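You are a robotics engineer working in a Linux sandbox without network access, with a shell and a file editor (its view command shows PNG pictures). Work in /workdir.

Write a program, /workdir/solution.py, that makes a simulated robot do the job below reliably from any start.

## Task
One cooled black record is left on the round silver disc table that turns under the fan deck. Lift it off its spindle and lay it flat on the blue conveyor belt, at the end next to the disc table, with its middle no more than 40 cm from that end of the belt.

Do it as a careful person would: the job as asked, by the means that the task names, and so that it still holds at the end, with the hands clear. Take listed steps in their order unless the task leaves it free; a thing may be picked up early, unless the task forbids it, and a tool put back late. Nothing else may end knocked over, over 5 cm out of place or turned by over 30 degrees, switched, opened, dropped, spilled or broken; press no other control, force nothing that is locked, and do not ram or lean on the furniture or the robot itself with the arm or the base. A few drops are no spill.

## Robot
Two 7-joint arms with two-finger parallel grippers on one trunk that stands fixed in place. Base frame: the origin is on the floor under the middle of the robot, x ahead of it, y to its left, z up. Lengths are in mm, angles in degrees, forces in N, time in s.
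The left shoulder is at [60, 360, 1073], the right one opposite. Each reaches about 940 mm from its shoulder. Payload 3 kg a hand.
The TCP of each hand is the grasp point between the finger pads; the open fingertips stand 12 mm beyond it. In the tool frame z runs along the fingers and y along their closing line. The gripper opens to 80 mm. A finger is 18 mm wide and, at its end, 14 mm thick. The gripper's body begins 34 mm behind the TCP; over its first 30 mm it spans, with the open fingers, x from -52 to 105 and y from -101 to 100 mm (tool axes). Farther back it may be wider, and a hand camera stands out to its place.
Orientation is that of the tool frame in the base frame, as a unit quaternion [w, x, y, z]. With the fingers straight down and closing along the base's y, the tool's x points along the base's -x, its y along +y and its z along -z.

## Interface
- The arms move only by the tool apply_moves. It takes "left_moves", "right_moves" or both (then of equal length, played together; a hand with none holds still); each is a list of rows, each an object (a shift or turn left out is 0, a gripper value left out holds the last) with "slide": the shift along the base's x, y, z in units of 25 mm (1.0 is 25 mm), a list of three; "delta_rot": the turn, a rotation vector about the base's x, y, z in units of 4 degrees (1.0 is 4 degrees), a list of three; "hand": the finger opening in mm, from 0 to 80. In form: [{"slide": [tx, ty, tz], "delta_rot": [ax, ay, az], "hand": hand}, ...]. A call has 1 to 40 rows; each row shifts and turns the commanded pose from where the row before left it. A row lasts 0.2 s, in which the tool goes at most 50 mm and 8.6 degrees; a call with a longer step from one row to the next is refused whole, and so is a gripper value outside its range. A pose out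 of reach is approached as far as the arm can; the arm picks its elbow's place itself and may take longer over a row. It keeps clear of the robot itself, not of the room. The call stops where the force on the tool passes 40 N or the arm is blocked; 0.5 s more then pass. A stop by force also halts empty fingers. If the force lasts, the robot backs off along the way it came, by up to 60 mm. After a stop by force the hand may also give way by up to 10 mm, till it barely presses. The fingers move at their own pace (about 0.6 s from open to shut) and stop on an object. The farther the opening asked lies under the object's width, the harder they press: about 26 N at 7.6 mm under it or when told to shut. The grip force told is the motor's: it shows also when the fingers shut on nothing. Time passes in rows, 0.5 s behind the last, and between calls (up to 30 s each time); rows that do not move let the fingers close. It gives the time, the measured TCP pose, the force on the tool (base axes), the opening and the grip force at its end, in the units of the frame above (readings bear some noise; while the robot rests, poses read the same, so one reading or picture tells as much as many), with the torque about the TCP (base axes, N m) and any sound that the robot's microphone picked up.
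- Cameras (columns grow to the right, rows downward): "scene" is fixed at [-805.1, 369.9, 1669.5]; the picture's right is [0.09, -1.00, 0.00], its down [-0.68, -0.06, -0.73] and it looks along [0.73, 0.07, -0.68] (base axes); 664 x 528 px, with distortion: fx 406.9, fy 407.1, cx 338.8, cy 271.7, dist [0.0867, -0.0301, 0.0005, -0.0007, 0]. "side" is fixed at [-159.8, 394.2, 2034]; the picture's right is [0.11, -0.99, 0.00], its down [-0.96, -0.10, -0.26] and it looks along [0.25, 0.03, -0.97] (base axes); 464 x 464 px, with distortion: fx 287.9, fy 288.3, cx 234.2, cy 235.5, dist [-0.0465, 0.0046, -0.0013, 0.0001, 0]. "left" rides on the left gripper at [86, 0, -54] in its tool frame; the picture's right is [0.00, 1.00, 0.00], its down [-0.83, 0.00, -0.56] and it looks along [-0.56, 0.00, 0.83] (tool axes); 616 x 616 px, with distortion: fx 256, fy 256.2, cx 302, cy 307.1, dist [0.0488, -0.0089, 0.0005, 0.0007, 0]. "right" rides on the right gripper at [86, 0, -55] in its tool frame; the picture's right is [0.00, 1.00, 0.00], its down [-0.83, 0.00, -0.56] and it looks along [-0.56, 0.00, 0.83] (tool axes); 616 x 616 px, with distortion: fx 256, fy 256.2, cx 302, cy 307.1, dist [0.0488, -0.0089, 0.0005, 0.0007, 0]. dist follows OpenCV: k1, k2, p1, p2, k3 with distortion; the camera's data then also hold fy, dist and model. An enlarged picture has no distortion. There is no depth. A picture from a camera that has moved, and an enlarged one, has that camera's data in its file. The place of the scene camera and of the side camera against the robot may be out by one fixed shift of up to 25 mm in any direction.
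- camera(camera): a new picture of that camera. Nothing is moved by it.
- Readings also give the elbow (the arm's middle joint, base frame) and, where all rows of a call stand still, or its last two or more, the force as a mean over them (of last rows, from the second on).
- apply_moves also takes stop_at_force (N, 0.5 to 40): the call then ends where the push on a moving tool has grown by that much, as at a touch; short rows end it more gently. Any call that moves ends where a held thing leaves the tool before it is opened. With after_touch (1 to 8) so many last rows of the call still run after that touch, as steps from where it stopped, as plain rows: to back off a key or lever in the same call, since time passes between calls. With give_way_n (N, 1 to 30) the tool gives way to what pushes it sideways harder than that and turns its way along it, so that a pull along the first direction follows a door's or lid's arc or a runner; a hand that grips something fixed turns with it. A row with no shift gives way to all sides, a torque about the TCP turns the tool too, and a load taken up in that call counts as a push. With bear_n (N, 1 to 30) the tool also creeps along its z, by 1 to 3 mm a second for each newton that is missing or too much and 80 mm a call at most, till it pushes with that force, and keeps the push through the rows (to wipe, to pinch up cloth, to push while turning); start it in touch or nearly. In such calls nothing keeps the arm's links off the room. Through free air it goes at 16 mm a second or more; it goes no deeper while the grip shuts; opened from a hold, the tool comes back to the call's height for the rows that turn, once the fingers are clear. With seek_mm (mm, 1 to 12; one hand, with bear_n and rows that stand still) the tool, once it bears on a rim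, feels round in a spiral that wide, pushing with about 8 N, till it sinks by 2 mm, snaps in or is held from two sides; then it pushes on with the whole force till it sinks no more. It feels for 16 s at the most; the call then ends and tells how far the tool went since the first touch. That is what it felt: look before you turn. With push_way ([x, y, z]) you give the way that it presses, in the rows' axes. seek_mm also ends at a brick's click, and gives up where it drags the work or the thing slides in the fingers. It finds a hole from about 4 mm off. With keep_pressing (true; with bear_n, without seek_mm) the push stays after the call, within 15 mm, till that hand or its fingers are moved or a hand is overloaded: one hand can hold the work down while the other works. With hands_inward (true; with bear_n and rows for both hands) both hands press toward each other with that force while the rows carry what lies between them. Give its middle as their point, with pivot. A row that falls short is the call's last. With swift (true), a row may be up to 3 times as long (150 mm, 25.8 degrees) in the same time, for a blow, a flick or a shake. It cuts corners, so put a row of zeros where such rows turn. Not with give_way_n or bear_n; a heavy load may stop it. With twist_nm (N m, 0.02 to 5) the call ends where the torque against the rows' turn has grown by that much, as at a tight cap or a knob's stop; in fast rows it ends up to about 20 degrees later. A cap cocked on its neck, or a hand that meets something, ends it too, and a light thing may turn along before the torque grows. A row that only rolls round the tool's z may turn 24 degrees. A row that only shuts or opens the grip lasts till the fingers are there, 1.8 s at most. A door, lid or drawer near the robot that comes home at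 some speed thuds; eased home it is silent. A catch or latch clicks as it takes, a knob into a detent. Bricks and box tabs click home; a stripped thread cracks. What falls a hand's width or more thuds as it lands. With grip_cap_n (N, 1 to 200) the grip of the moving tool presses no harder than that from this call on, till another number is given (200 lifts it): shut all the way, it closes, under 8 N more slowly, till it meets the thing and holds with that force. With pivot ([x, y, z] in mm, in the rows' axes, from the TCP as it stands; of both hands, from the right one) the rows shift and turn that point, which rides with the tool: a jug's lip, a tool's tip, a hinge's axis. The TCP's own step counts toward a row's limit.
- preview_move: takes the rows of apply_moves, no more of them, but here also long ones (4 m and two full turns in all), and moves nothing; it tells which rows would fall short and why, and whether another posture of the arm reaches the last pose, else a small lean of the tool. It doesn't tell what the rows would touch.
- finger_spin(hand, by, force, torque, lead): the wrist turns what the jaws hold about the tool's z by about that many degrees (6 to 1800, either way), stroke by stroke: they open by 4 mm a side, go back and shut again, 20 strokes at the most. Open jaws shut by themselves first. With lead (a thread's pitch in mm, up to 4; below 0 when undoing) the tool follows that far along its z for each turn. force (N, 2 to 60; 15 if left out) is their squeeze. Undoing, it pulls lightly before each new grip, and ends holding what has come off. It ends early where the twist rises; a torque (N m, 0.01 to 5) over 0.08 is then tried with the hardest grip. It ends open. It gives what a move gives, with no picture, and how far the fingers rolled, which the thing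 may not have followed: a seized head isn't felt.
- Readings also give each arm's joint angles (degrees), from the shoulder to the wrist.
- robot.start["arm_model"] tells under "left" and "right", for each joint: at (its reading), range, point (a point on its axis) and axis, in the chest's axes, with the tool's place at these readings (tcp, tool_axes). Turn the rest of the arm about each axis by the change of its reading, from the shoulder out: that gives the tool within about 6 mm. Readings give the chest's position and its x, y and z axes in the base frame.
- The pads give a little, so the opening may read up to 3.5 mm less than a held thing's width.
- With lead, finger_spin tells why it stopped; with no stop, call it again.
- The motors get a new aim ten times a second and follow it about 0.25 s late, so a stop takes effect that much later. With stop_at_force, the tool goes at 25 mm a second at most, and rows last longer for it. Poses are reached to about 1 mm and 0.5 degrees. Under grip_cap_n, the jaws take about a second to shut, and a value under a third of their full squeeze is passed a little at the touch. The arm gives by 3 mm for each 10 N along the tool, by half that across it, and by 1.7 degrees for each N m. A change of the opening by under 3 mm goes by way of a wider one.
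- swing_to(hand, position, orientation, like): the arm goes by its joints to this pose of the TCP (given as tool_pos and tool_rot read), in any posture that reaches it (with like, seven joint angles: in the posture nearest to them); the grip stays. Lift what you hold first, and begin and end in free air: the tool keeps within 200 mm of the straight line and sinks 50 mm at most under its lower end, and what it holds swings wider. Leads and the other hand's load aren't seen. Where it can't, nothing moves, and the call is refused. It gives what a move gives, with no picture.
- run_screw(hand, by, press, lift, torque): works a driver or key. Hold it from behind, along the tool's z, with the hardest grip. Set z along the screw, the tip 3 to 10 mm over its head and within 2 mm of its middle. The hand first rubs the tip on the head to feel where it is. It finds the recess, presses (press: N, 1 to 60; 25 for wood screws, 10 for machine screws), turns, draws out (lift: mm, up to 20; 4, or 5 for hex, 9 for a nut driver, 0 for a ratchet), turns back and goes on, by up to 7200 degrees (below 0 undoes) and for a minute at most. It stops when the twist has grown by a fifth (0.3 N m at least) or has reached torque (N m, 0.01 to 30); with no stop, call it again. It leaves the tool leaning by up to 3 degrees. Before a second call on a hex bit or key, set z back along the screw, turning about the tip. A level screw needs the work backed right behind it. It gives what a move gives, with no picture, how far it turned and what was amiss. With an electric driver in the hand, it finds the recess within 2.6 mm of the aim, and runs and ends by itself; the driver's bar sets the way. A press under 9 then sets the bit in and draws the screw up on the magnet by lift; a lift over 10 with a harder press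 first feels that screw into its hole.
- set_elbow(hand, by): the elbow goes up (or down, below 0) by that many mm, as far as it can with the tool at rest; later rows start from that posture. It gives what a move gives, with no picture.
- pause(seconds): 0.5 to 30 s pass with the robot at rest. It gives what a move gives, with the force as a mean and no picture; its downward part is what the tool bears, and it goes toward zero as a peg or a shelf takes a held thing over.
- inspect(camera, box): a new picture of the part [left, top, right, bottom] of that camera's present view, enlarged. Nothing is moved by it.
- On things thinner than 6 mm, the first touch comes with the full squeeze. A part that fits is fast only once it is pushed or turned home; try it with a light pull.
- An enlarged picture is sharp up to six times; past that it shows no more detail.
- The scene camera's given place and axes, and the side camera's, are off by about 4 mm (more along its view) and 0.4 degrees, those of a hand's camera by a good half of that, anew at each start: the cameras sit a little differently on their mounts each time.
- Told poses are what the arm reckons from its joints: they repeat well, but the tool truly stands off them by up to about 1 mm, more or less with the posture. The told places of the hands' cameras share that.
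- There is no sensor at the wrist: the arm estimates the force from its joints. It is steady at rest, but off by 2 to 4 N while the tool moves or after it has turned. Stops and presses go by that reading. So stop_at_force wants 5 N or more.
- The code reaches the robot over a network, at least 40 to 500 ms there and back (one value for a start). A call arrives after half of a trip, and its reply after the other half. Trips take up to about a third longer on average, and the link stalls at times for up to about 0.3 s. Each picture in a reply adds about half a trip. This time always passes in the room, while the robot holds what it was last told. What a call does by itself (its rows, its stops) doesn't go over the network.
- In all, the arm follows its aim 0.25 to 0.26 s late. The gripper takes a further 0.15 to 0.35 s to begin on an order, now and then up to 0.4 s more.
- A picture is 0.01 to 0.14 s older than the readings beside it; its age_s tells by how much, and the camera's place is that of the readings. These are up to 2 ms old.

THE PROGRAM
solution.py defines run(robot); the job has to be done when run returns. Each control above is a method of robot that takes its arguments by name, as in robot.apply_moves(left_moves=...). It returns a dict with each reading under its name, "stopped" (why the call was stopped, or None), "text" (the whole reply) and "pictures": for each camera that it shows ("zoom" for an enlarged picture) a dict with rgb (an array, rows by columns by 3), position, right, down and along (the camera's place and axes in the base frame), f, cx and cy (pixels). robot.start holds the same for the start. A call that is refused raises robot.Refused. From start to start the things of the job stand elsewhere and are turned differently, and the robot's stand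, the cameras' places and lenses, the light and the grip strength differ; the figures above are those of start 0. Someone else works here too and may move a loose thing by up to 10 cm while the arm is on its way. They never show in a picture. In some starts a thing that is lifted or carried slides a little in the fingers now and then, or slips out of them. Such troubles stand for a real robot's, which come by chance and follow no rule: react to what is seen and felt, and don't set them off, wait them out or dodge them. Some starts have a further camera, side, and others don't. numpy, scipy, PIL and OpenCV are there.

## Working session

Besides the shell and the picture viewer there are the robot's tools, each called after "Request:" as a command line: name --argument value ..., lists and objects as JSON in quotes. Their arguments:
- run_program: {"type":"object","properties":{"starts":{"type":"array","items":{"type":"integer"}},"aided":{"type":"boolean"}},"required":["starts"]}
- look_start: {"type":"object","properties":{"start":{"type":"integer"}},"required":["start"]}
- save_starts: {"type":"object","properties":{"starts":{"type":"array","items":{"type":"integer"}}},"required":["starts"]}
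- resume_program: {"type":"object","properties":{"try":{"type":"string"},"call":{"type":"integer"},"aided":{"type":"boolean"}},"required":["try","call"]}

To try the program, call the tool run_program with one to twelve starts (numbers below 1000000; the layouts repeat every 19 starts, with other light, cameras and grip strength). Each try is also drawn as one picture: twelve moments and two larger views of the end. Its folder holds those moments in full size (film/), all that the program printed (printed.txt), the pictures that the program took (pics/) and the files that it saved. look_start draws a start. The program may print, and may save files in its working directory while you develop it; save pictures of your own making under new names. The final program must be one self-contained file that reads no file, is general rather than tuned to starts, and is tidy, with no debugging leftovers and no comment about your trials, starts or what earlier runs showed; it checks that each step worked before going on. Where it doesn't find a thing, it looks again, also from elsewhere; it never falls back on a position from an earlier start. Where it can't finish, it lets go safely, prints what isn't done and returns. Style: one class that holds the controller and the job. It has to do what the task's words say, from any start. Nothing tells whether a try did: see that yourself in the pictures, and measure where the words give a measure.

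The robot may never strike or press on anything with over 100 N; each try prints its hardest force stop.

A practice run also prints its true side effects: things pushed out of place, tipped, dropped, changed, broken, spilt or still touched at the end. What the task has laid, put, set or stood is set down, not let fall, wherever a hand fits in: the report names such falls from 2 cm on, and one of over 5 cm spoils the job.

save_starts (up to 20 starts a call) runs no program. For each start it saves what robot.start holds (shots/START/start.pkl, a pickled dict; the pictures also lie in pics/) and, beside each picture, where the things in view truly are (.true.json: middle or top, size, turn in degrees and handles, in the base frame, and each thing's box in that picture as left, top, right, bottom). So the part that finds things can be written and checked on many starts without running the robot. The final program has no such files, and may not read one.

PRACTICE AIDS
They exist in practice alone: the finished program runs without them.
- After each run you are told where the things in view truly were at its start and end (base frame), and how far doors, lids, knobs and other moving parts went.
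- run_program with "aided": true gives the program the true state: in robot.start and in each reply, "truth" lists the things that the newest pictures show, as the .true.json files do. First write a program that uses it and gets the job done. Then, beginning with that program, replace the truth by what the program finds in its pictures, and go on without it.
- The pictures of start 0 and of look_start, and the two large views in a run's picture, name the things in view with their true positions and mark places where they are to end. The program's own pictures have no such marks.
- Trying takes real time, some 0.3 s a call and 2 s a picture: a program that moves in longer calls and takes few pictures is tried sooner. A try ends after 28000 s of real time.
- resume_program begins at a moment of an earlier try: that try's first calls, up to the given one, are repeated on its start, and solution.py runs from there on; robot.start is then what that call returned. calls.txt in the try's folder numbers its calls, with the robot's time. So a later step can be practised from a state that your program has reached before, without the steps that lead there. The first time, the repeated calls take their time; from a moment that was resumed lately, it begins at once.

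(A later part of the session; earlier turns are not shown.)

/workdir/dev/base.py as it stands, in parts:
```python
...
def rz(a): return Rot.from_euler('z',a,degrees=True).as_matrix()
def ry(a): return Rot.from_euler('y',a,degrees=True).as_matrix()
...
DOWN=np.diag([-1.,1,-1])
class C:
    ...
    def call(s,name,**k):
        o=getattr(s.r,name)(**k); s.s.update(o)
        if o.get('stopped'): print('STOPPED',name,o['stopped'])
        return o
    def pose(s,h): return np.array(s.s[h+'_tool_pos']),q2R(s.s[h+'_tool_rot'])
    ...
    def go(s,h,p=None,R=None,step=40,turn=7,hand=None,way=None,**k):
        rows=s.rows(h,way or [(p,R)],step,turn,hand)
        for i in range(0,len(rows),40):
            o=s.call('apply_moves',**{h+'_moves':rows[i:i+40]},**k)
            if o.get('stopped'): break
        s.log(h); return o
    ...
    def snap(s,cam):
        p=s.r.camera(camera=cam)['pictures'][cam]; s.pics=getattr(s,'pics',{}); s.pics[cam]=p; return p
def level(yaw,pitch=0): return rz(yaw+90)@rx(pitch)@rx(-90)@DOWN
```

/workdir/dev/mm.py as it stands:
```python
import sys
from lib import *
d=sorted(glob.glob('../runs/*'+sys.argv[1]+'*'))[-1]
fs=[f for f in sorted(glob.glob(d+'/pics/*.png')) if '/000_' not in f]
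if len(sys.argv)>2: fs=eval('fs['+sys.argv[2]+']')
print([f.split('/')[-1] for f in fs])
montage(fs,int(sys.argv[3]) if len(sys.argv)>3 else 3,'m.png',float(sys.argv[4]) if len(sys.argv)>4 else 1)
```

View /workdir/dev/m.png

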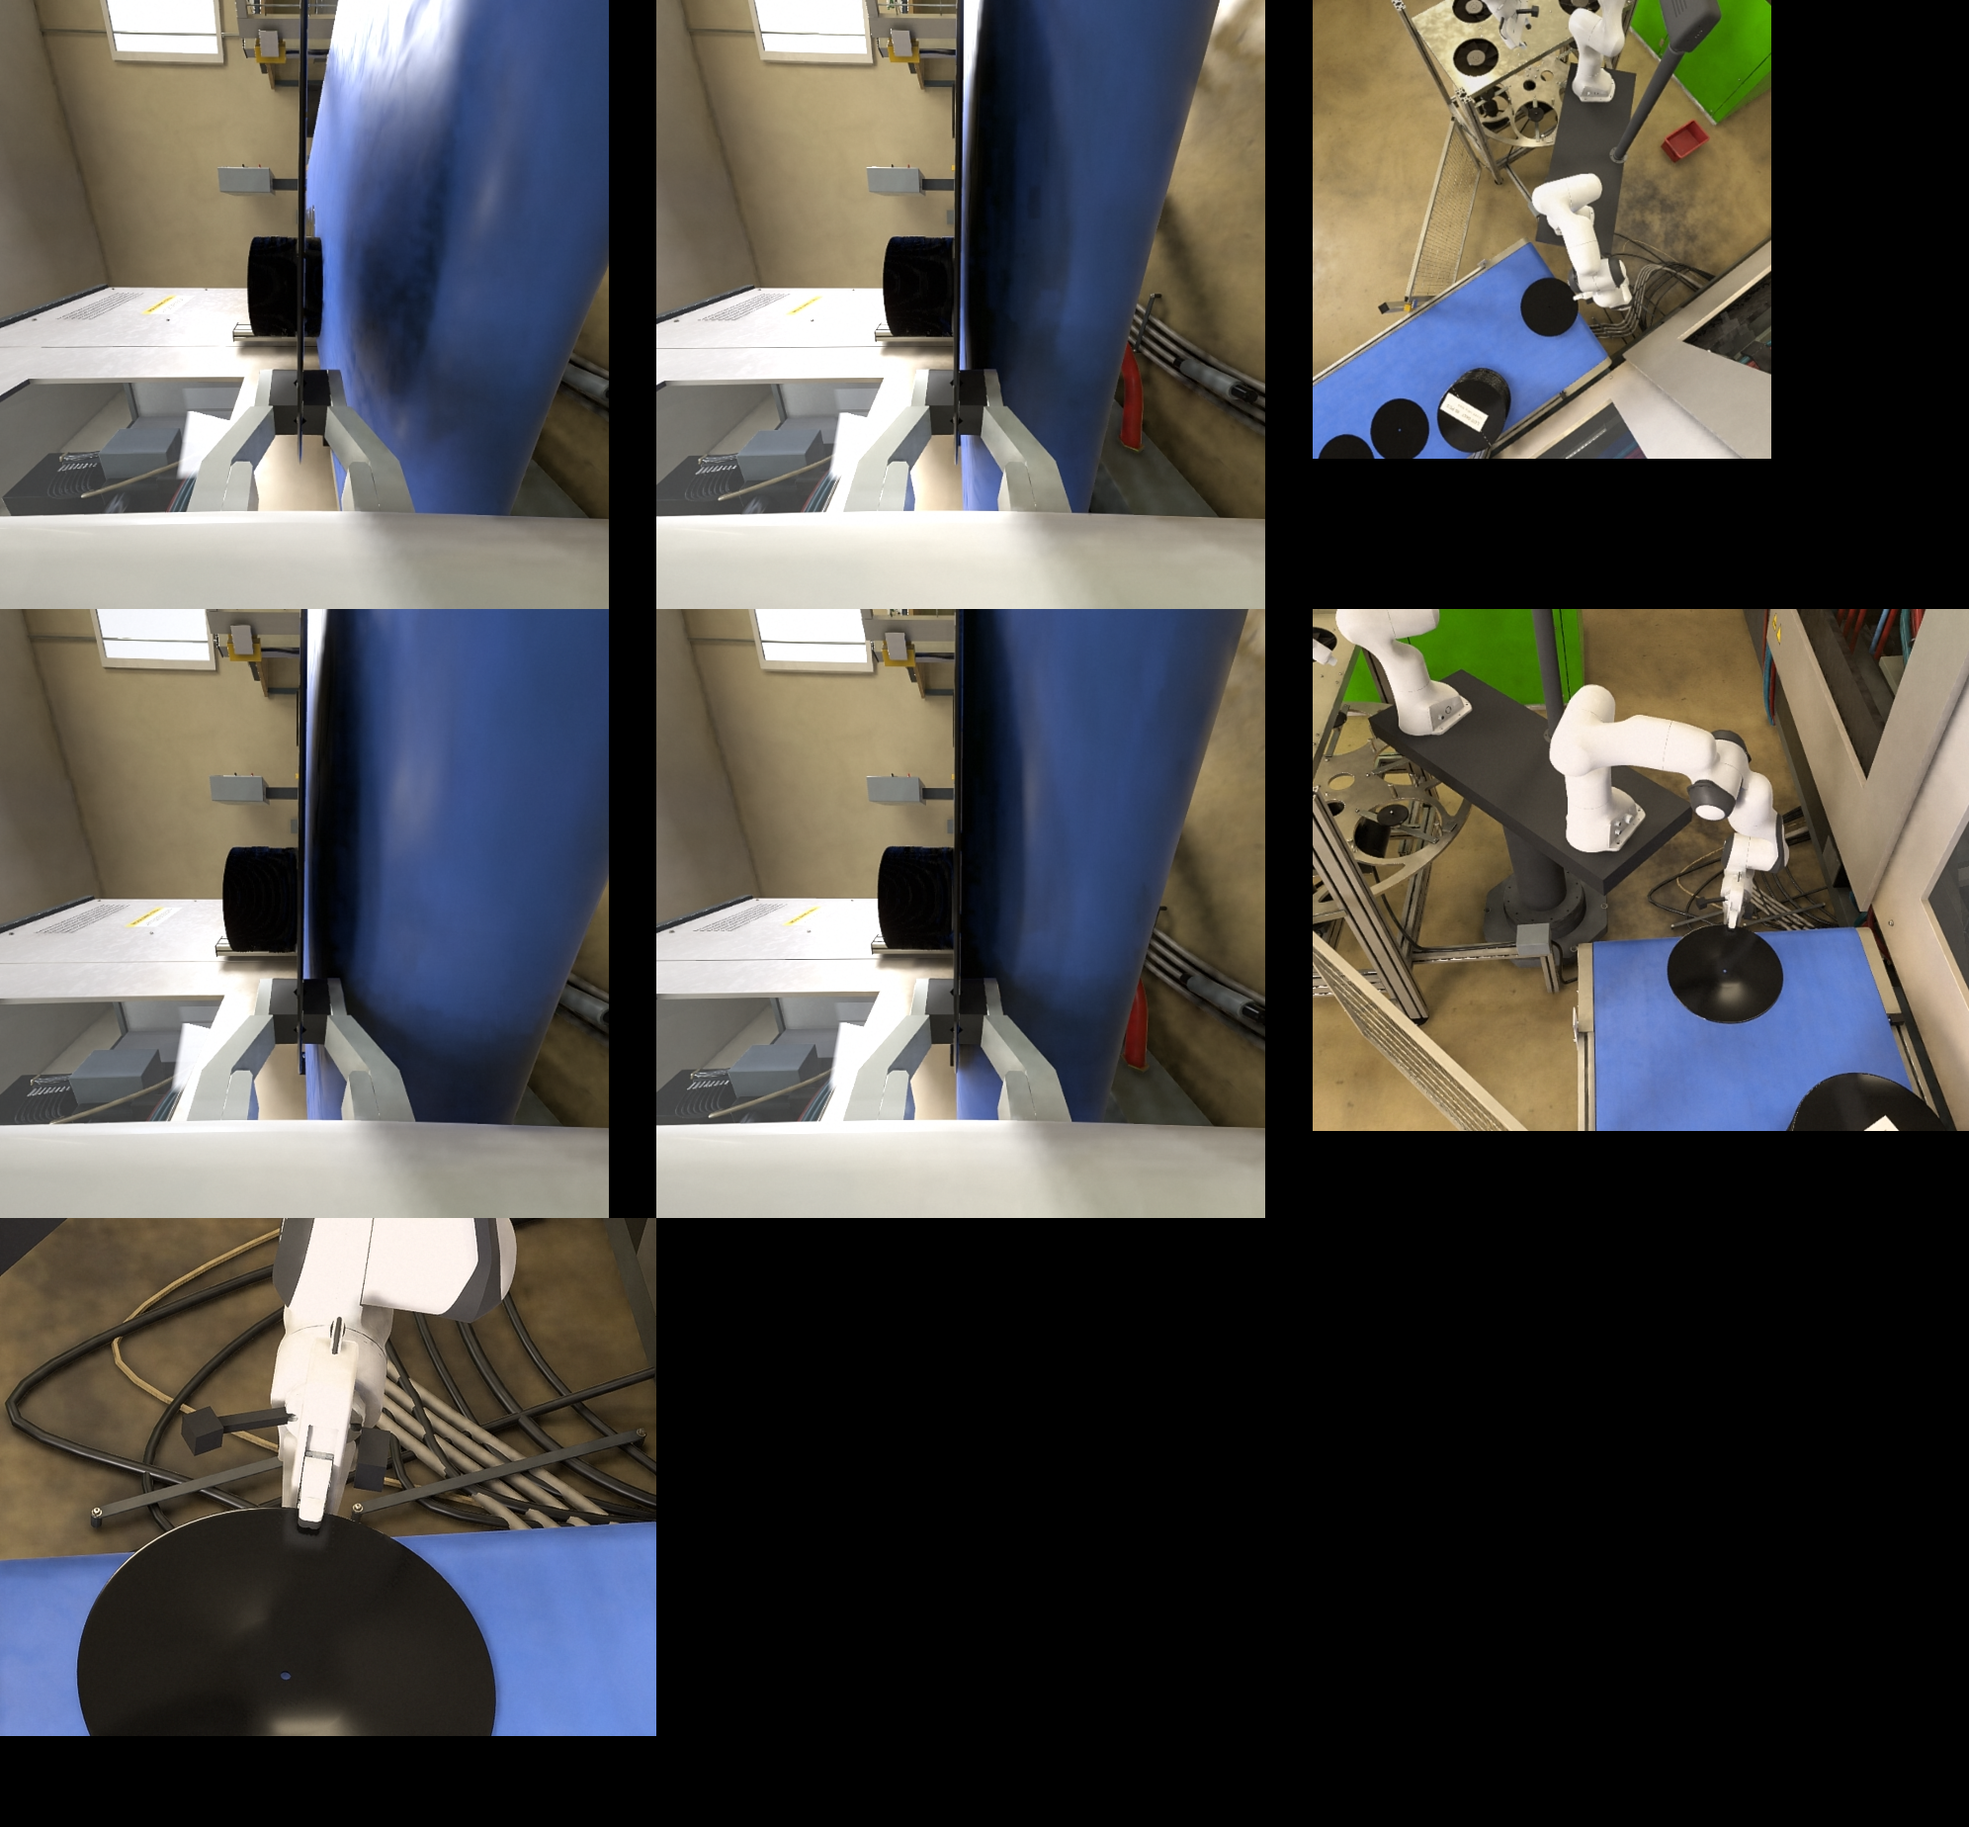

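```bash
cd /workdir; cat dev/base.py > solution.py; cat >> solution.py <<'E'
def dirv(a): return np.array([np.cos(np.radians(a)),np.sin(np.radians(a)),0])
UP=np.array([0,0,1.])
def run(robot):
    c=C(robot); r=c.rec
    def tr(n):
        t=c.s['truth'][0]; p,R=c.pose('left'); print(n,t['centre'],t['tilt'],t['yaw'],'in hand',((np.array(t['centre'])-p)@R).round(1))
    u,v=dirv(45),dirv(135); corner=c.belt-244*u-360*v
    p,R=c.pose('right')
    c.go('right',way=[([p[0],p[1],1150],None),([r[0]+20,r[1]+20,1150],ry(34)@DOWN)])
    p,R=c.pose('left')
    xs=max(r[0],400)
    c.go('left',way=[([p[0],p[1],900],None),([xs,r[1]+450,850],level(-90))])
    c.go('left',[xs,r[1]+350,660],hand=30)
    a=95; e=dirv(a)
    c.go('left',r+e*200,level(a-180)); tr('pre')
    c.go('left',r+e*146+2*UP,level(a-180),step=10)
    c.go('left',r+e*146+2*UP,level(a-180))
    c.go('left',hand=0); tr('shut')
    c.go('left',r+e*146+[0,0,25],step=4); tr('lift')
    c.go('left',way=[(r+[-10,300+146,25],level(-90)),([xs,r[1]+410+146,660],level(-90))],step=25); tr('out')
    c.go('left',[xs,r[1]+410+146,860],step=25); tr('up')
    yaw=30; lat=380
    tgt=corner+lat*v-18*u
    p,R=c.pose('left'); sh=np.array([60,360,0])
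    w0=p-210*dirv(-90)-sh; w1=tgt-210*dirv(yaw)-sh
    a0,a1=[np.degrees(np.arctan2(w[1],w[0])) for w in (w0,w1)]; r0,r1=[np.hypot(w[0],w[1]) for w in (w0,w1)]
    way=[]
    for t in np.linspace(0,1,5)[1:]:
        y=-90+(yaw+90)*t
        way.append((sh+dirv(a0+(a1-a0)*t)*(r0+(r1-r0)*t)+210*dirv(y)+860*UP,level(y)))
    c.go('left',way=way,step=25,turn=4); tr('swung')
    c.go('left',tgt+40*UP,level(yaw),step=25); tr('down')
    c.go('left',tgt+1.5*UP,level(yaw),step=3,stop_at_force=6); tr('set')
    c.go('left',hand=10); tr('open')
    c.go('left',tgt+2*UP-45*dirv(yaw),step=8); tr('back')
    mid=np.array(c.s['truth'][0]['centre']); la=(mid-corner)@v
    c.go('left',tgt+200*UP-45*dirv(yaw))
    Rp=rz(45)@ry(4)@DOWN
    P=lambda al,h: corner+la*v+al*u+(h+12)*UP
    c.go('left',P(0,200),Rp,hand=50); c.snap('left')
    c.go('left',P(-55,30),Rp)
    c.go('left',P(-55,-6),Rp,step=10); c.snap('left'); tr('behind')
    c.go('left',P(0,-6),Rp,step=5); tr('p1')
    c.go('left',P(20,-1.5),Rp,step=3); tr('p2');
    c.go('left',P(50,-.5),Rp,step=4); tr('p3'); c.snap('left')
    c.go('left',P(85,-.5),Rp,step=4); tr('p4'); c.snap('left')
    c.go('left',way=[(P(78,5),Rp),(P(70,200),Rp)]); tr('end'); c.snap('left')
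E

```

```text
(no output)
```

Request:
run_program --starts '[5]' --aided true

```text
start 5: the program ran to its end; ended at 66 s after 29 calls; force stops 2, the hardest at 45 N; side effects: none; picture: runs/008_start5/film.png
truly, at the start (base frame, mm): vinyl record middle [307.0, -236.0, 607.0], turned 45.0 degrees; conveyor infeed top [117.0, 902.0, 520.0], turned 45.0 degrees; cooling fan middle [617.0, -320.0, 844.0], turned to 0.0 degrees (shut 0.0, open 360.0)
truly, at the end (base frame, mm): vinyl record middle [91.0, 848.0, 521.0], turned 160.0 degrees; conveyor infeed top [117.0, 902.0, 520.0], turned 45.0 degrees; cooling fan middle [617.0, -320.0, 844.0], turned to 0.0 degrees (shut 0.0, open 360.0)
truly, parts that move: cooling fan turns from 0 (shut) to 360 (open) degrees: 0 at the start, 0 to 0 on the way, 0 at the end; mesh gate turns from 0 (shut) to 110 (open) degrees: 0 at the start, 0 to 0 on the way, 0 at the end
0
open [43.0, 803.0, 521.0] 0 160.0 in hand [  0.8   0.8 144.9]
t=43.1 left p=[-121.1, 708.4, 521.9] z=[0.87 0.5  0.  ] q=[-124.8, 95.1, -20.2, 82.9, 87.5, 110.3, -89.5] F=[1.3, 1.4, 0.6] M=[0.04, 0.14, -0.05] w=9.6 g=0.1
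back [43.0, 803.0, 521.0] 0 160.0 in hand [  0.2   1.5 189.4]
t=45.0 left p=[-121.9, 707.3, 719.4] z=[ 0.86  0.5  -0.  ] q=[-116.2, 62.8, -27.9, 116.8, 80.9, 114.6, -91.0] F=[1.0, 1.1, -0.3] M=[0.11, 0.05, -0.03] w=9.6 g=0.0
t=49.3 left p=[-44.0, 718.2, 732.9] z=[-0.05 -0.05 -1.  ] q=[-45.5, 38.7, -42.6, 147.1, 76.2, 23.4, -112.6] F=[-0.3, 1.3, -2.0] M=[-0.06, 0.24, -0.17] w=49.7 g=0.3
t=51.7 left p=[-81.9, 677.6, 560.7] z=[-0.05 -0.05 -1.  ] q=[-60.9, 69.5, -27.8, 127.3, 111.6, 26.1, -141.9] F=[1.6, 0.0, -1.8] M=[0.14, 0.58, -0.09] w=49.7 g=0.1
t=53.3 left p=[-82.2, 678.1, 525.7] z=[-0.05 -0.05 -1.  ] q=[-61.6, 75.5, -26.5, 122.0, 114.3, 26.5, -142.2] F=[1.2, 0.7, -1.4] M=[0.03, 0.55, 0.09] w=49.7 g=0.0
behind [43.0, 803.0, 521.0] 0 160.0 in hand [-176.7   -0.4   -8.3]
t=57.1 left p=[-42.1, 717.2, 526.4] z=[-0.05 -0.05 -1.  ] q=[-59.9, 73.5, -23.8, 119.0, 107.9, 22.1, -132.7] F=[-1.0, 0.8, -0.8] M=[-0.23, 0.15, 0.02] w=49.7 g=0.2
p1 [70.0, 828.0, 521.0] 0 160.0 in hand [-157.6   -1.1   -5.8]
t=59.3 left p=[-29.4, 730.7, 530.6] z=[-0.05 -0.04 -1.  ] q=[-59.0, 72.5, -23.6, 118.6, 105.3, 21.5, -129.7] F=[-1.9, 0.2, 1.7] M=[-0.04, 0.29, -0.12] w=49.7 g=0.1
p2 [83.0, 841.0, 521.0] 0 160.0 in hand [-157.8    0.    -0.8]
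t=61.7 left p=[-21.7, 738.4, 532.5] z=[-0.07 -0.07 -0.99] q=[-57.8, 72.4, -23.4, 118.1, 98.6, 20.3, -121.5] F=[-25.4, -29.1, 6.0] M=[-0.24, 0.83, -0.62] w=49.7 g=0.3
p3 [90.0, 848.0, 521.0] 0 160.0 in hand [-156.8   -1.4   -4.8]
STOPPED apply_moves stopped in row 2 (left hand): the force on the tool passed its limit at 45 N (the readings are from after the stop); the commanded pose is now the measured one
t=63.3 left p=[-21.4, 738.1, 532.5] z=[-0.08 -0.07 -0.99] q=[-57.6, 72.5, -23.5, 118.2, 98.3, 20.4, -121.2] F=[0.1, -0.2, 1.1] M=[-0.09, 0.53, -0.17] w=49.4 g=0.0
p4 [91.0, 848.0, 521.0] 0 160.0 in hand [-157.5   -1.4   -5.2]
STOPPED apply_moves stopped in row 3 (left hand): the force on the tool passed its limit at 45 N (the readings are from after the stop); the commanded pose is now the measured one
t=65.1 left p=[-21.2, 738.0, 532.7] z=[-0.09 -0.09 -0.99] q=[-57.0, 72.6, -23.7, 118.3, 96.4, 20.1, -118.9] F=[-1.6, -1.0, -0.3] M=[-0.05, 0.4, -0.18] w=49.7 g=0.2
end [91.0, 848.0, 521.0] 0 160.0 in hand [-157.4   -1.3   -7.8]
```

```bash
cd /workdir/dev; head -30 $(ls -d ../runs/*start5 | tail -1)/printed.txt | grep -v ^t=; python3 mm.py start5 0:9
```

```text
pre [307.0, -236.0, 607.0] 0 45.0 in hand [  0.5  -0.2 199.5]
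shut [307.0, -235.0, 608.0] 1 45.0 in hand [ -0.2   0.5 145. ]
lift [306.0, -235.0, 630.0] 1 45.0 in hand [  0.2   1.2 145.3]
out [401.0, 175.0, 660.0] 1 40.0 in hand [  0.2   1.  144.7]
up [400.0, 174.0, 860.0] 1 40.0 in hand [  0.7   1.6 145.3]
swung [43.0, 802.0, 858.0] 1 160.0 in hand [  1.    1.1 145. ]
down [44.0, 804.0, 560.0] 1 160.0 in hand [  0.3   1.1 145.3]
set [42.0, 803.0, 522.0] 0 160.0 in hand [  0.3   0.5 145.1]
open [43.0, 803.0, 521.0] 0 160.0 in hand [  0.8   0.8 144.9]
back [43.0, 803.0, 521.0] 0 160.0 in hand [  0.2   1.5 189.4]
behind [43.0, 803.0, 521.0] 0 160.0 in hand [-176.7   -0.4   -8.3]
['024_left.png', '028_left.png', '033_left.png', '036_left.png', '038_left.png']
```

View /workdir/dev/m.png

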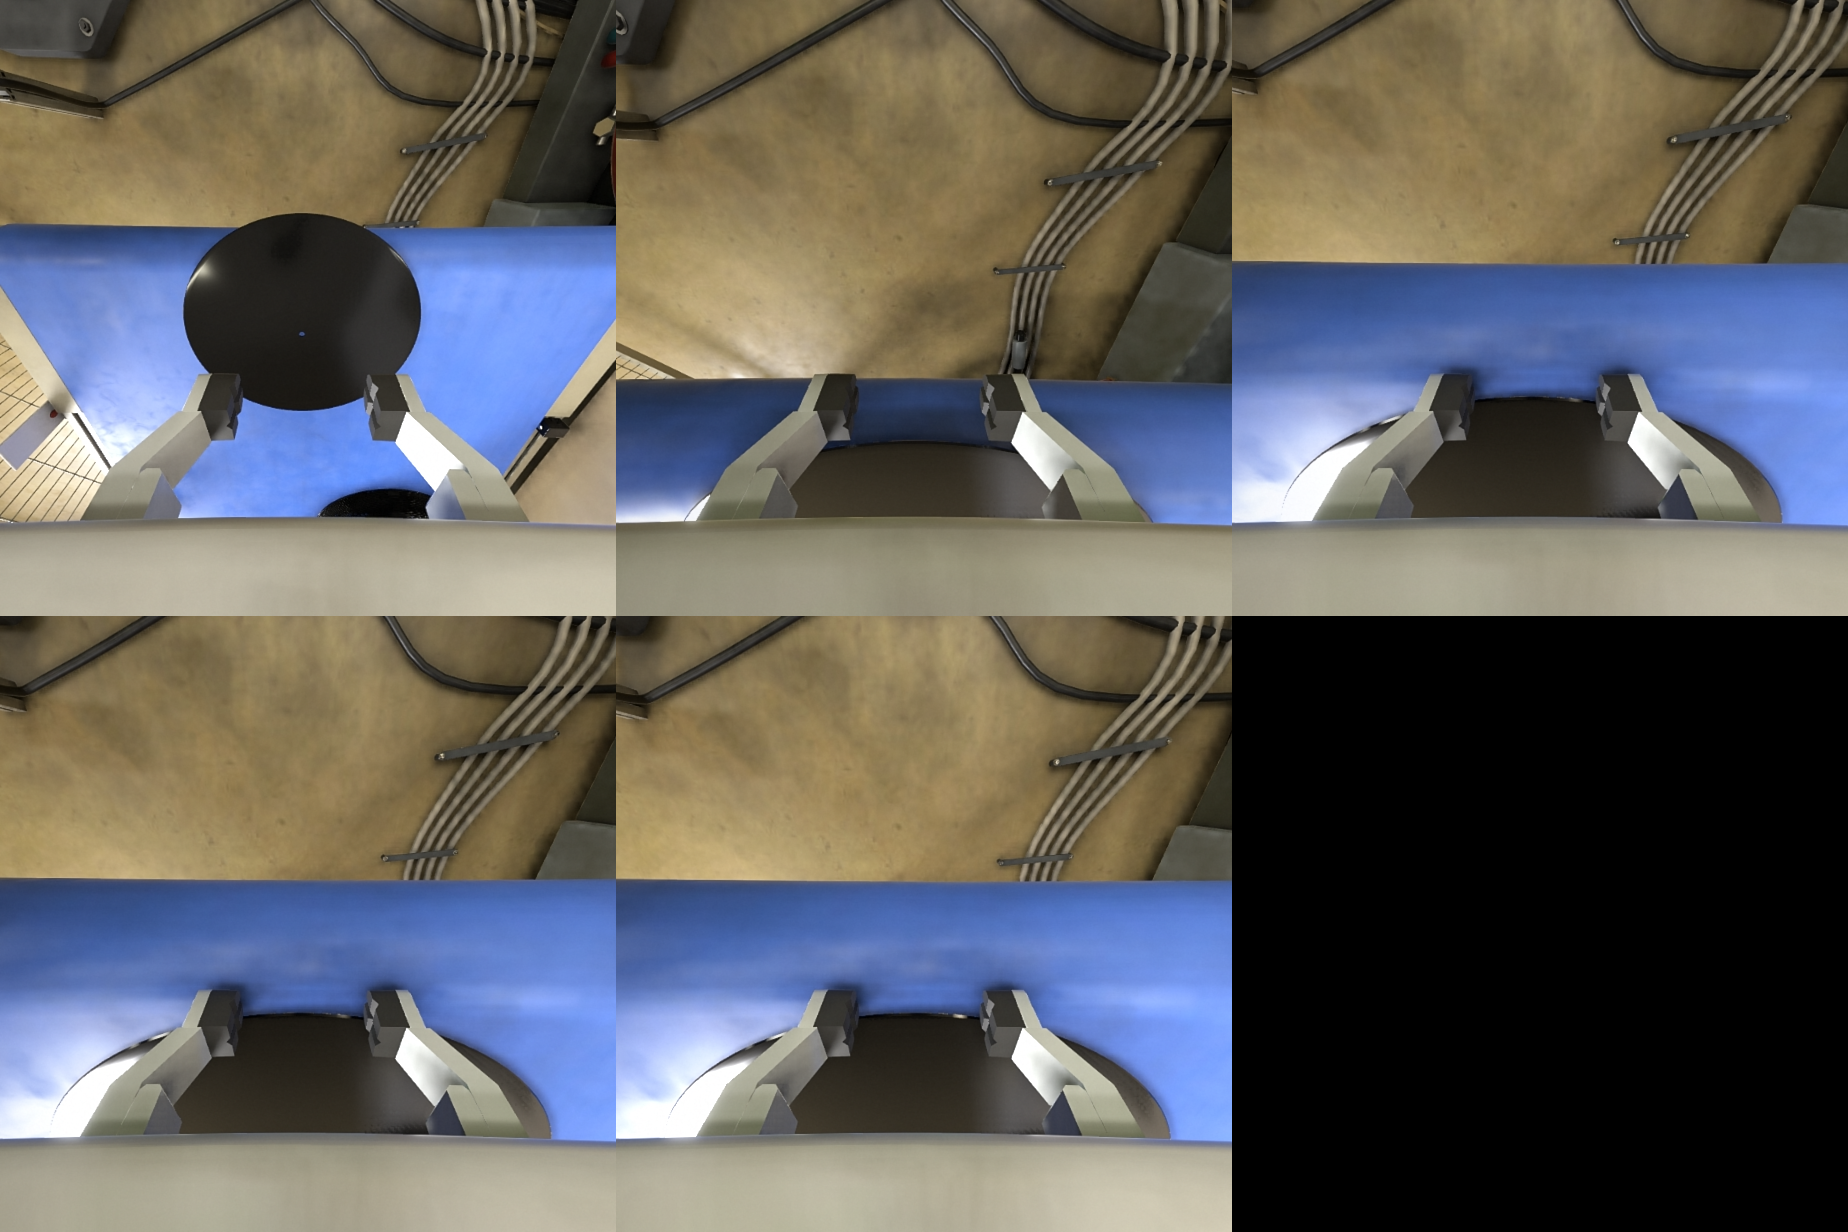

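```bash
cd /workdir; cat runs/008_start5/calls.txt | cut -c1-150; cat dev/base.py > solution.py; cat >> solution.py <<'E'
def dirv(a): return np.array([np.cos(np.radians(a)),np.sin(np.radians(a)),0])
UP=np.array([0,0,1.])
def run(robot):
    c=C(robot); c.belt=np.array([117,902,520.])
    u,v=dirv(45),dirv(135); corner=c.belt-244*u-360*v
    def tr(n):
        t=c.s['truth'][0]; p,R=c.pose('left'); print('>>',n,'rec along',round((np.array(t['centre'])-corner)@u,1),t['centre'][2],t['tilt'],'tcp along',round((p-corner)@u,1),'z',p[2],c.s['left_wrist_force'])
    mid=np.array([43,803,521.]); la=(mid-corner)@v
    Rp=rz(45)@ry(4)@DOWN
    P=lambda al,h,l=0: corner+(la+l)*v+al*u+(h+12)*UP
    c.log=lambda h:0
    c.go('left',P(70,200,200),Rp,hand=50)
    c.go('left',P(70,15,200),Rp)
    c.go('left',P(70,-10,200),Rp,step=1.5,stop_at_force=5); tr('touch'); z0=c.pose('left')[0][2]-532
    c.call('pause',seconds=1); tr('rest')
    c.go('left',P(70,15,200),Rp)
    c.go('left',P(70,-10,200),Rp,step=.7,stop_at_force=8); tr('touch'); z0=c.pose('left')[0][2]-532
    c.go('left',way=[(P(70,40,200),Rp),(P(-55,40),Rp),(P(-55,z0-4),Rp)])
    c.go('left',P(0,z0-4),Rp,step=5,stop_at_force=7); tr('p1')
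    c.go('left',P(0,z0+.8),Rp,step=3); tr('p2')
    c.go('left',P(0,z0+.8),Rp,step=3); tr('p2')
    for al in (20,40,60,80):
        c.go('left',P(al,z0+.8),Rp,step=4,stop_at_force=7); tr('p')
    for al,h in ((95,1.3),(110,1.8),(125,2.3)):
        c.go('left',P(al-15,z0+h),Rp)
        c.go('left',P(al,z0+h),Rp,step=4,stop_at_force=7); tr('p')
    c.go('left',c.pose('left')[0]-5*u+5*UP);c.go('left',c.pose('left')[0]+150*UP)
E

```

```text
1 3.7 s apply_moves
2 7.8 s apply_moves
3 9.8 s apply_moves
4 11.6 s apply_moves
5 13.7 s apply_moves
6 14.8 s apply_moves
7 16.2 s apply_moves
8 18.2 s apply_moves
9 23.2 s apply_moves
10 25.6 s apply_moves
11 32.9 s apply_moves
12 36.1 s apply_moves
13 39.7 s apply_moves
14 41.1 s apply_moves
15 43.1 s apply_moves
16 45.0 s apply_moves
17 49.3 s apply_moves
18 49.7 s camera
19 51.7 s apply_moves
20 53.3 s apply_moves
21 53.6 s camera
22 57.1 s apply_moves
23 59.3 s apply_moves
24 61.7 s apply_moves
25 62.1 s camera
26 63.3 s apply_moves
27 63.6 s camera
28 65.1 s apply_moves
29 65.4 s camera
```

Request:
resume_program --try "008_start5" --call 17 --aided true

```text
start 5: the program ran to its end; ended at 94 s after 22 calls; force stops 0; side effects: none; picture: runs/009_start5/film.png
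truly, at the start (base frame, mm): vinyl record middle [307.0, -236.0, 607.0], turned 45.0 degrees; conveyor infeed top [117.0, 902.0, 520.0], turned 45.0 degrees; cooling fan middle [617.0, -320.0, 844.0], turned to 0.0 degrees (shut 0.0, open 360.0)
truly, at the end (base frame, mm): vinyl record middle [144.0, 903.0, 521.0], turned 162.0 degrees; conveyor infeed top [117.0, 902.0, 520.0], turned 45.0 degrees; cooling fan middle [617.0, -320.0, 844.0], turned to 0.0 degrees (shut 0.0, open 360.0)
truly, parts that move: cooling fan turns from 0 (shut) to 360 (open) degrees: 0 at the start, 0 to 0 on the way, 0 at the end; mesh gate turns from 0 (shut) to 110 (open) degrees: 0 at the start, 0 to 0 on the way, 0 at the end
STOPPED apply_moves stopped in row 14 (left hand): the force on the tool changed by as much as was asked; the commanded pose now lies on the row's line, as far along as the tool got
>> touch rec along 121.7 521.0 0 tcp along 69.5 z 532.3 [-0.4, 0.5, -0.3]
>> rest rec along 121.7 521.0 0 tcp along 69.9 z 532.4 [-1.6, 0.5, 0.1]
STOPPED apply_moves stopped in row 27 (left hand): the force on the tool changed by as much as was asked; the commanded pose now lies on the row's line, as far along as the tool got
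>> touch rec along 121.7 521.0 0 tcp along 70.1 z 532.4 [0.4, -0.3, -0.5]
STOPPED apply_moves stopped in row 9 (left hand): the force on the tool changed by as much as was asked; the commanded pose now lies on the row's line, as far along as the tool got
>> p1 rec along 137.9 521.0 0 tcp along -23.4 z 528.1 [0.6, 0.7, 1.1]
>> p2 rec along 157.0 521.0 0 tcp along -0.4 z 533.2 [-1.1, -1.2, -0.3]
>> p2 rec along 157.0 521.0 0 tcp along -0.7 z 532.9 [0.2, -1.6, -0.2]
>> p rec along 178.2 521.0 0 tcp along 21.0 z 532.4 [-0.8, 1.3, 0.5]
>> p rec along 198.0 521.0 0 tcp along 40.6 z 533.6 [0.1, -0.8, -0.4]
>> p rec along 216.4 521.0 0 tcp along 59.4 z 533.7 [-2.3, -1.6, -0.9]
>> p rec along 236.9 521.0 0 tcp along 80.0 z 532.9 [0.8, -0.5, 0.0]
>> p rec along 252.5 521.0 0 tcp along 95.2 z 533.3 [-0.3, -1.0, 0.5]
>> p rec along 263.8 521.0 0 tcp along 110.1 z 534.4 [0.1, -0.7, -0.6]
>> p rec along 263.8 521.0 0 tcp along 124.7 z 534.6 [0.8, -0.4, 0.6]
```

```bash
cd /workdir; cat dev/base.py > solution.py; cat >> solution.py <<'E'
def dirv(a): return np.array([np.cos(np.radians(a)),np.sin(np.radians(a)),0])
UP=np.array([0,0,1.])
def run(robot):
    c=C(robot); r=c.rec
    LOG=[]; out=[]
    c.log=lambda h: LOG.append((h,c.s[h+'_joint angles']))
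    def tr(n):
        t=c.s['truth'][0]; p,R=c.pose('left'); out.append(f"{n}:{((np.array(t['centre'])-p)@R).round().astype(int).tolist()}t{t['tilt']}g{c.s['left_grip_force']:.0f}")
    u,v=dirv(45),dirv(135); corner=c.belt-244*u-360*v
    p,R=c.pose('right')
    c.go('right',way=[([p[0],p[1],1150],None),([r[0]+20,r[1]+20,1150],ry(34)@DOWN)])
    p,R=c.pose('left')
    xs=max(r[0],400)
    c.go('left',way=[([p[0],p[1],900],None),([xs,r[1]+450,850],level(-90))])
    c.go('left',[xs,r[1]+350,660],hand=30)
    a=95; e=dirv(a)
    c.go('left',r+e*200,level(a-180)); tr('pre')
    c.go('left',r+e*146+2*UP,level(a-180),step=10,stop_at_force=8)
    c.go('left',hand=0); tr('shut')
    c.go('left',r+e*146+[0,0,25],step=4); tr('lift')
    c.go('left',way=[(r+[-10,300+146,25],level(-90)),([xs,r[1]+410+146,660],level(-90))],step=25); tr('out')
    c.go('left',[xs,r[1]+410+146,860],step=25); tr('up')
    yaw=30; lat=380
    tgt=corner+lat*v-18*u
    p,R=c.pose('left'); sh=np.array([60,360,0])
    w0=p-210*dirv(-90)-sh; w1=tgt-210*dirv(yaw)-sh
    a0,a1=[np.degrees(np.arctan2(w[1],w[0])) for w in (w0,w1)]; r0,r1=[np.hypot(w[0],w[1]) for w in (w0,w1)]
    way=[]
    for t in np.linspace(0,1,5)[1:]:
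        y=-90+(yaw+90)*t
        way.append((sh+dirv(a0+(a1-a0)*t)*(r0+(r1-r0)*t)+210*dirv(y)+860*UP,level(y)))
    c.go('left',way=way,step=25,turn=4); tr('swung')
    c.go('left',tgt+40*UP,level(yaw),step=25); tr('down')
    c.go('left',tgt+1.5*UP,level(yaw),step=3,stop_at_force=6); tr('set')
    c.go('left',hand=10)
    c.go('left',tgt+2*UP-45*dirv(yaw),step=8)
    c.go('left',tgt+200*UP-45*dirv(yaw))
    print(' '.join(out))
    import json; json.dump(LOG,open('log.json','w'))
E

```

```text
(no output)
```

Request:
run_program --starts '[0,1,2,4,6,7,8,9,10,11,12,13]' --aided true

```text
start 0: the program ran to its end; ended at 39 s after 15 calls; force stops 0; side effects: disc was dropped, not set down; vinyl record was let fall 25 cm into its place; picture: runs/010_start0/film.png
truly, at the start (base frame, mm): vinyl record middle [342.0, -129.0, 607.0], turned 45.0 degrees; conveyor infeed top [152.0, 1008.0, 520.0], turned 45.0 degrees; cooling fan middle [653.0, -214.0, 844.0], turned to 0.0 degrees (shut 0.0, open 360.0)
truly, at the end (base frame, mm): vinyl record middle [174.0, 810.0, 521.0], turned 124.0 degrees; conveyor infeed top [152.0, 1008.0, 520.0], turned 45.0 degrees; cooling fan middle [653.0, -214.0, 844.0], turned to 0.0 degrees (shut 0.0, open 360.0)
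truly, parts that move: cooling fan turns from 0 (shut) to 360 (open) degrees: 0 at the start, 0 to 0 on the way, 0 at the end
STOPPED apply_moves stopped in row 26 (left hand): the held thing left the tool; the commanded pose is now the measured one
pre:[0, -1, 200]t0g0 shut:[0, 2, 146]t1g25 lift:[-1, 3, 146]t1g26 out:[-1, 3, 148]t1g26 up:[0, 3, 148]t1g26 swung:[-4, 340, 31]t0g21 down:[131, 38, 177]t0g20 set:[134, 1, 178]t0g20

start 1: the program ran to its end; ended at 41 s after 15 calls; force stops 0; side effects: none; picture: runs/010_start1/film.png
truly, at the start (base frame, mm): vinyl record middle [519.0, -165.0, 607.0], turned 45.0 degrees; conveyor infeed top [329.0, 972.0, 520.0], turned 45.0 degrees; cooling fan middle [829.0, -250.0, 844.0], turned to 0.0 degrees (shut 0.0, open 360.0)
truly, at the end (base frame, mm): vinyl record middle [257.0, 874.0, 521.0], turned 160.0 degrees; conveyor infeed top [329.0, 972.0, 520.0], turned 45.0 degrees; cooling fan middle [829.0, -250.0, 844.0], turned to 0.0 degrees (shut 0.0, open 360.0)
truly, parts that move: cooling fan turns from 0 (shut) to 360 (open) degrees: 0 at the start, 0 to 0 on the way, 0 at the end
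pre:[1, 0, 200]t0g0 shut:[0, 1, 147]t0g43 lift:[0, 2, 147]t1g43 out:[0, 3, 147]t1g43 up:[0, 3, 146]t0g43 swung:[0, 2, 147]t1g43 down:[0, 2, 146]t1g43 set:[1, 1, 147]t0g43

start 2: the program ran to its end; ended at 42 s after 15 calls; force stops 0; side effects: none; picture: runs/010_start2/film.png
truly, at the start (base frame, mm): vinyl record middle [378.0, -165.0, 607.0], turned 45.0 degrees; conveyor infeed top [187.0, 972.0, 520.0], turned 45.0 degrees; cooling fan middle [688.0, -250.0, 844.0], turned to 0.0 degrees (shut 0.0, open 360.0)
truly, at the end (base frame, mm): vinyl record middle [114.0, 874.0, 521.0], turned 160.0 degrees; conveyor infeed top [187.0, 972.0, 520.0], turned 45.0 degrees; cooling fan middle [688.0, -250.0, 844.0], turned to 0.0 degrees (shut 0.0, open 360.0)
truly, parts that move: cooling fan turns from 0 (shut) to 360 (open) degrees: 0 at the start, 0 to 0 on the way, 0 at the end
pre:[0, 0, 200]t0g0 shut:[0, 0, 147]t1g38 lift:[0, 1, 147]t1g37 out:[1, 2, 146]t1g38 up:[1, 1, 146]t1g38 swung:[0, 2, 147]t1g38 down:[0, 1, 146]t1g38 set:[1, 0, 146]t0g38

start 4: the program ran to its end; ended at 42 s after 15 calls; force stops 0; side effects: none; picture: runs/010_start4/film.png
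truly, at the start (base frame, mm): vinyl record middle [378.0, -235.0, 607.0], turned 45.0 degrees; conveyor infeed top [187.0, 902.0, 520.0], turned 45.0 degrees; cooling fan middle [688.0, -320.0, 844.0], turned to 0.0 degrees (shut 0.0, open 360.0)
truly, at the end (base frame, mm): vinyl record middle [116.0, 804.0, 521.0], turned 160.0 degrees; conveyor infeed top [187.0, 902.0, 520.0], turned 45.0 degrees; cooling fan middle [688.0, -320.0, 844.0], turned to 0.0 degrees (shut 0.0, open 360.0)
truly, parts that move: cooling fan turns from 0 (shut) to 360 (open) degrees: 0 at the start, 0 to 0 on the way, 0 at the end
pre:[0, 0, 200]t0g0 shut:[0, 0, 147]t0g33 lift:[1, 2, 147]t1g33 out:[2, 2, 147]t1g34 up:[2, 2, 147]t1g33 swung:[2, 2, 147]t1g33 down:[2, 3, 146]t1g33 set:[1, 1, 147]t0g33

start 6: the program ran to its end; ended at 42 s after 15 calls; force stops 0; side effects: none; picture: runs/010_start6/film.png
truly, at the start (base frame, mm): vinyl record middle [378.0, -236.0, 607.0], turned 45.0 degrees; conveyor infeed top [188.0, 902.0, 520.0], turned 45.0 degrees; cooling fan middle [688.0, -320.0, 844.0], turned to 0.0 degrees (shut 0.0, open 360.0)
truly, at the end (base frame, mm): vinyl record middle [114.0, 804.0, 521.0], turned 160.0 degrees; conveyor infeed top [188.0, 902.0, 520.0], turned 45.0 degrees; cooling fan middle [688.0, -320.0, 844.0], turned to 0.0 degrees (shut 0.0, open 360.0)
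truly, parts that move: cooling fan turns from 0 (shut) to 360 (open) degrees: 0 at the start, 0 to 0 on the way, 0 at the end
pre:[-1, 0, 200]t0g0 shut:[0, 1, 145]t0g40 lift:[2, 2, 145]t1g40 out:[1, 2, 146]t1g40 up:[1, 1, 146]t1g40 swung:[1, 2, 145]t1g40 down:[1, 1, 145]t1g40 set:[2, 1, 145]t0g40

start 7: the program ran to its end; ended at 51 s after 16 calls; force stops 0; side effects: disc was dropped, not set down; vinyl record was let fall 11 cm into its place; picture: runs/010_start7/film.png
truly, at the start (base frame, mm): vinyl record middle [307.0, -236.0, 607.0], turned 45.0 degrees; conveyor infeed top [117.0, 902.0, 520.0], turned 45.0 degrees; cooling fan middle [617.0, -320.0, 844.0], turned to 0.0 degrees (shut 0.0, open 360.0)
truly, at the end (base frame, mm): vinyl record middle [8.0, 768.0, 521.0], turned 158.0 degrees; conveyor infeed top [117.0, 902.0, 520.0], turned 45.0 degrees; cooling fan middle [617.0, -320.0, 844.0], turned to 0.0 degrees (shut 0.0, open 360.0)
truly, parts that move: cooling fan turns from 0 (shut) to 360 (open) degrees: 0 at the start, 0 to 0 on the way, 0 at the end; mesh gate turns from 0 (shut) to 110 (open) degrees: 0 at the start, 0 to 0 on the way, 0 at the end
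STOPPED apply_moves stopped in row 9 (left hand): the held thing left the tool; the commanded pose is now the measured one
pre:[-1, -2, 199]t0g0 shut:[1, 1, 145]t1g25 lift:[1, 2, 146]t1g24 out:[1, 3, 145]t1g24 up:[3, 3, 148]t1g24 swung:[5, 82, 130]t34g24 down:[7, 162, 135]t0g19 set:[9, -23, 130]t19g19

start 8: the program ran to its end; ended at 43 s after 15 calls; force stops 0; side effects: none; picture: runs/010_start8/film.png
truly, at the start (base frame, mm): vinyl record middle [378.0, -235.0, 607.0], turned 45.0 degrees; conveyor infeed top [187.0, 902.0, 520.0], turned 45.0 degrees; cooling fan middle [688.0, -320.0, 844.0], turned to 0.0 degrees (shut 0.0, open 360.0)
truly, at the end (base frame, mm): vinyl record middle [110.0, 817.0, 521.0], turned 165.0 degrees; conveyor infeed top [187.0, 902.0, 520.0], turned 45.0 degrees; cooling fan middle [688.0, -320.0, 844.0], turned to 0.0 degrees (shut 0.0, open 360.0)
truly, parts that move: cooling fan turns from 0 (shut) to 360 (open) degrees: 0 at the start, 0 to 0 on the way, 0 at the end
pre:[-1, 0, 200]t0g0 shut:[0, 0, 146]t1g39 lift:[1, 3, 146]t2g40 out:[0, 2, 146]t1g39 up:[1, 2, 147]t1g39 swung:[-10, 2, 149]t1g39 down:[-13, 3, 150]t1g39 set:[-13, 1, 150]t0g39

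start 9: the program ran to its end; ended at 41 s after 15 calls; force stops 0; side effects: none; picture: runs/010_start9/film.png
truly, at the start (base frame, mm): vinyl record middle [307.0, -236.0, 607.0], turned 45.0 degrees; conveyor infeed top [117.0, 902.0, 520.0], turned 45.0 degrees; cooling fan middle [617.0, -320.0, 844.0], turned to 0.0 degrees (shut 0.0, open 360.0)
truly, at the end (base frame, mm): vinyl record middle [42.0, 815.0, 521.0], turned 164.0 degrees; conveyor infeed top [117.0, 902.0, 520.0], turned 45.0 degrees; cooling fan middle [617.0, -320.0, 844.0], turned to 0.0 degrees (shut 0.0, open 360.0)
truly, parts that move: cooling fan turns from 0 (shut) to 360 (open) degrees: 0 at the start, 0 to 0 on the way, 0 at the end; mesh gate turns from 0 (shut) to 110 (open) degrees: 0 at the start, 0 to 0 on the way, 0 at the end
pre:[0, -1, 201]t0g0 shut:[-1, 1, 144]t0g30 lift:[-1, 3, 145]t1g30 out:[-6, 2, 145]t0g30 up:[-7, 2, 145]t1g30 swung:[-10, 3, 149]t2g30 down:[-10, 3, 150]t1g30 set:[-10, 1, 149]t0g30

start 10: the program ran to its end; ended at 42 s after 15 calls; force stops 0; side effects: none; picture: runs/010_start10/film.png
truly, at the start (base frame, mm): vinyl record middle [307.0, -236.0, 607.0], turned 45.0 degrees; conveyor infeed top [117.0, 902.0, 520.0], turned 45.0 degrees; cooling fan middle [617.0, -320.0, 844.0], turned to 0.0 degrees (shut 0.0, open 360.0)
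truly, at the end (base frame, mm): vinyl record middle [39.0, 812.0, 521.0], turned 164.0 degrees; conveyor infeed top [117.0, 902.0, 520.0], turned 45.0 degrees; cooling fan middle [617.0, -320.0, 844.0], turned to 0.0 degrees (shut 0.0, open 360.0)
truly, parts that move: cooling fan turns from 0 (shut) to 360 (open) degrees: 0 at the start, 0 to 0 on the way, 0 at the end; mesh gate turns from 0 (shut) to 110 (open) degrees: 0 at the start, 0 to 0 on the way, 0 at the end
pre:[1, 0, 200]t0g0 shut:[-1, 1, 145]t1g41 lift:[-1, 2, 145]t1g41 out:[0, 2, 146]t0g41 up:[-2, 2, 145]t0g41 swung:[-9, 2, 146]t1g41 down:[-10, 2, 145]t1g41 set:[-10, 1, 146]t0g41

start 11: the program ran to its end; ended at 43 s after 15 calls; force stops 0; side effects: none; picture: runs/010_start11/film.png
truly, at the start (base frame, mm): vinyl record middle [307.0, -236.0, 607.0], turned 45.0 degrees; conveyor infeed top [117.0, 902.0, 520.0], turned 45.0 degrees; cooling fan middle [617.0, -320.0, 844.0], turned to 0.0 degrees (shut 0.0, open 360.0)
truly, at the end (base frame, mm): vinyl record middle [44.0, 805.0, 521.0], turned 160.0 degrees; conveyor infeed top [117.0, 902.0, 520.0], turned 45.0 degrees; cooling fan middle [617.0, -320.0, 844.0], turned to 0.0 degrees (shut 0.0, open 360.0)
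truly, parts that move: cooling fan turns from 0 (shut) to 360 (open) degrees: 0 at the start, 0 to 0 on the way, 0 at the end; mesh gate turns from 0 (shut) to 110 (open) degrees: 0 at the start, 0 to 0 on the way, 0 at the end
pre:[2, 1, 199]t0g0 shut:[-1, 0, 146]t1g34 lift:[0, 1, 146]t1g34 out:[-1, 2, 146]t1g34 up:[-1, 2, 147]t1g34 swung:[-1, 2, 148]t1g34 down:[-1, 2, 148]t1g34 set:[-1, 0, 148]t0g34

start 12: the program ran to its end; ended at 42 s after 15 calls; force stops 0; side effects: none; picture: runs/010_start12/film.png
truly, at the start (base frame, mm): vinyl record middle [378.0, -235.0, 607.0], turned 45.0 degrees; conveyor infeed top [187.0, 902.0, 520.0], turned 45.0 degrees; cooling fan middle [688.0, -320.0, 844.0], turned to 0.0 degrees (shut 0.0, open 360.0)
truly, at the end (base frame, mm): vinyl record middle [113.0, 812.0, 521.0], turned 163.0 degrees; conveyor infeed top [187.0, 902.0, 520.0], turned 45.0 degrees; cooling fan middle [688.0, -320.0, 844.0], turned to 0.0 degrees (shut 0.0, open 360.0)
truly, parts that move: cooling fan turns from 0 (shut) to 360 (open) degrees: 0 at the start, 0 to 0 on the way, 0 at the end
pre:[1, 1, 201]t0g0 shut:[-1, 1, 146]t1g35 lift:[0, 2, 146]t1g35 out:[-5, 3, 149]t1g35 up:[-5, 2, 148]t1g34 swung:[-6, 2, 148]t1g35 down:[-6, 3, 149]t1g34 set:[-8, 1, 149]t0g35

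start 13: the program ran to its end; ended at 42 s after 15 calls; force stops 0; side effects: none; picture: runs/010_start13/film.png
truly, at the start (base frame, mm): vinyl record middle [519.0, -165.0, 607.0], turned 45.0 degrees; conveyor infeed top [329.0, 972.0, 520.0], turned 45.0 degrees; cooling fan middle [829.0, -250.0, 844.0], turned to 0.0 degrees (shut 0.0, open 360.0)
truly, at the end (base frame, mm): vinyl record middle [255.0, 874.0, 521.0], turned 160.0 degrees; conveyor infeed top [329.0, 972.0, 520.0], turned 45.0 degrees; cooling fan middle [829.0, -250.0, 844.0], turned to 0.0 degrees (shut 0.0, open 360.0)
truly, parts that move: cooling fan turns from 0 (shut) to 360 (open) degrees: 0 at the start, 0 to 0 on the way, 0 at the end
pre:[1, -1, 201]t0g0 shut:[0, 1, 146]t0g20 lift:[0, 4, 145]t2g20 out:[-1, 3, 145]t1g20 up:[-2, 4, 145]t1g20 swung:[0, 4, 145]t1g20 down:[-1, 4, 145]t1g20 set:[-1, 1, 145]t0g19
```

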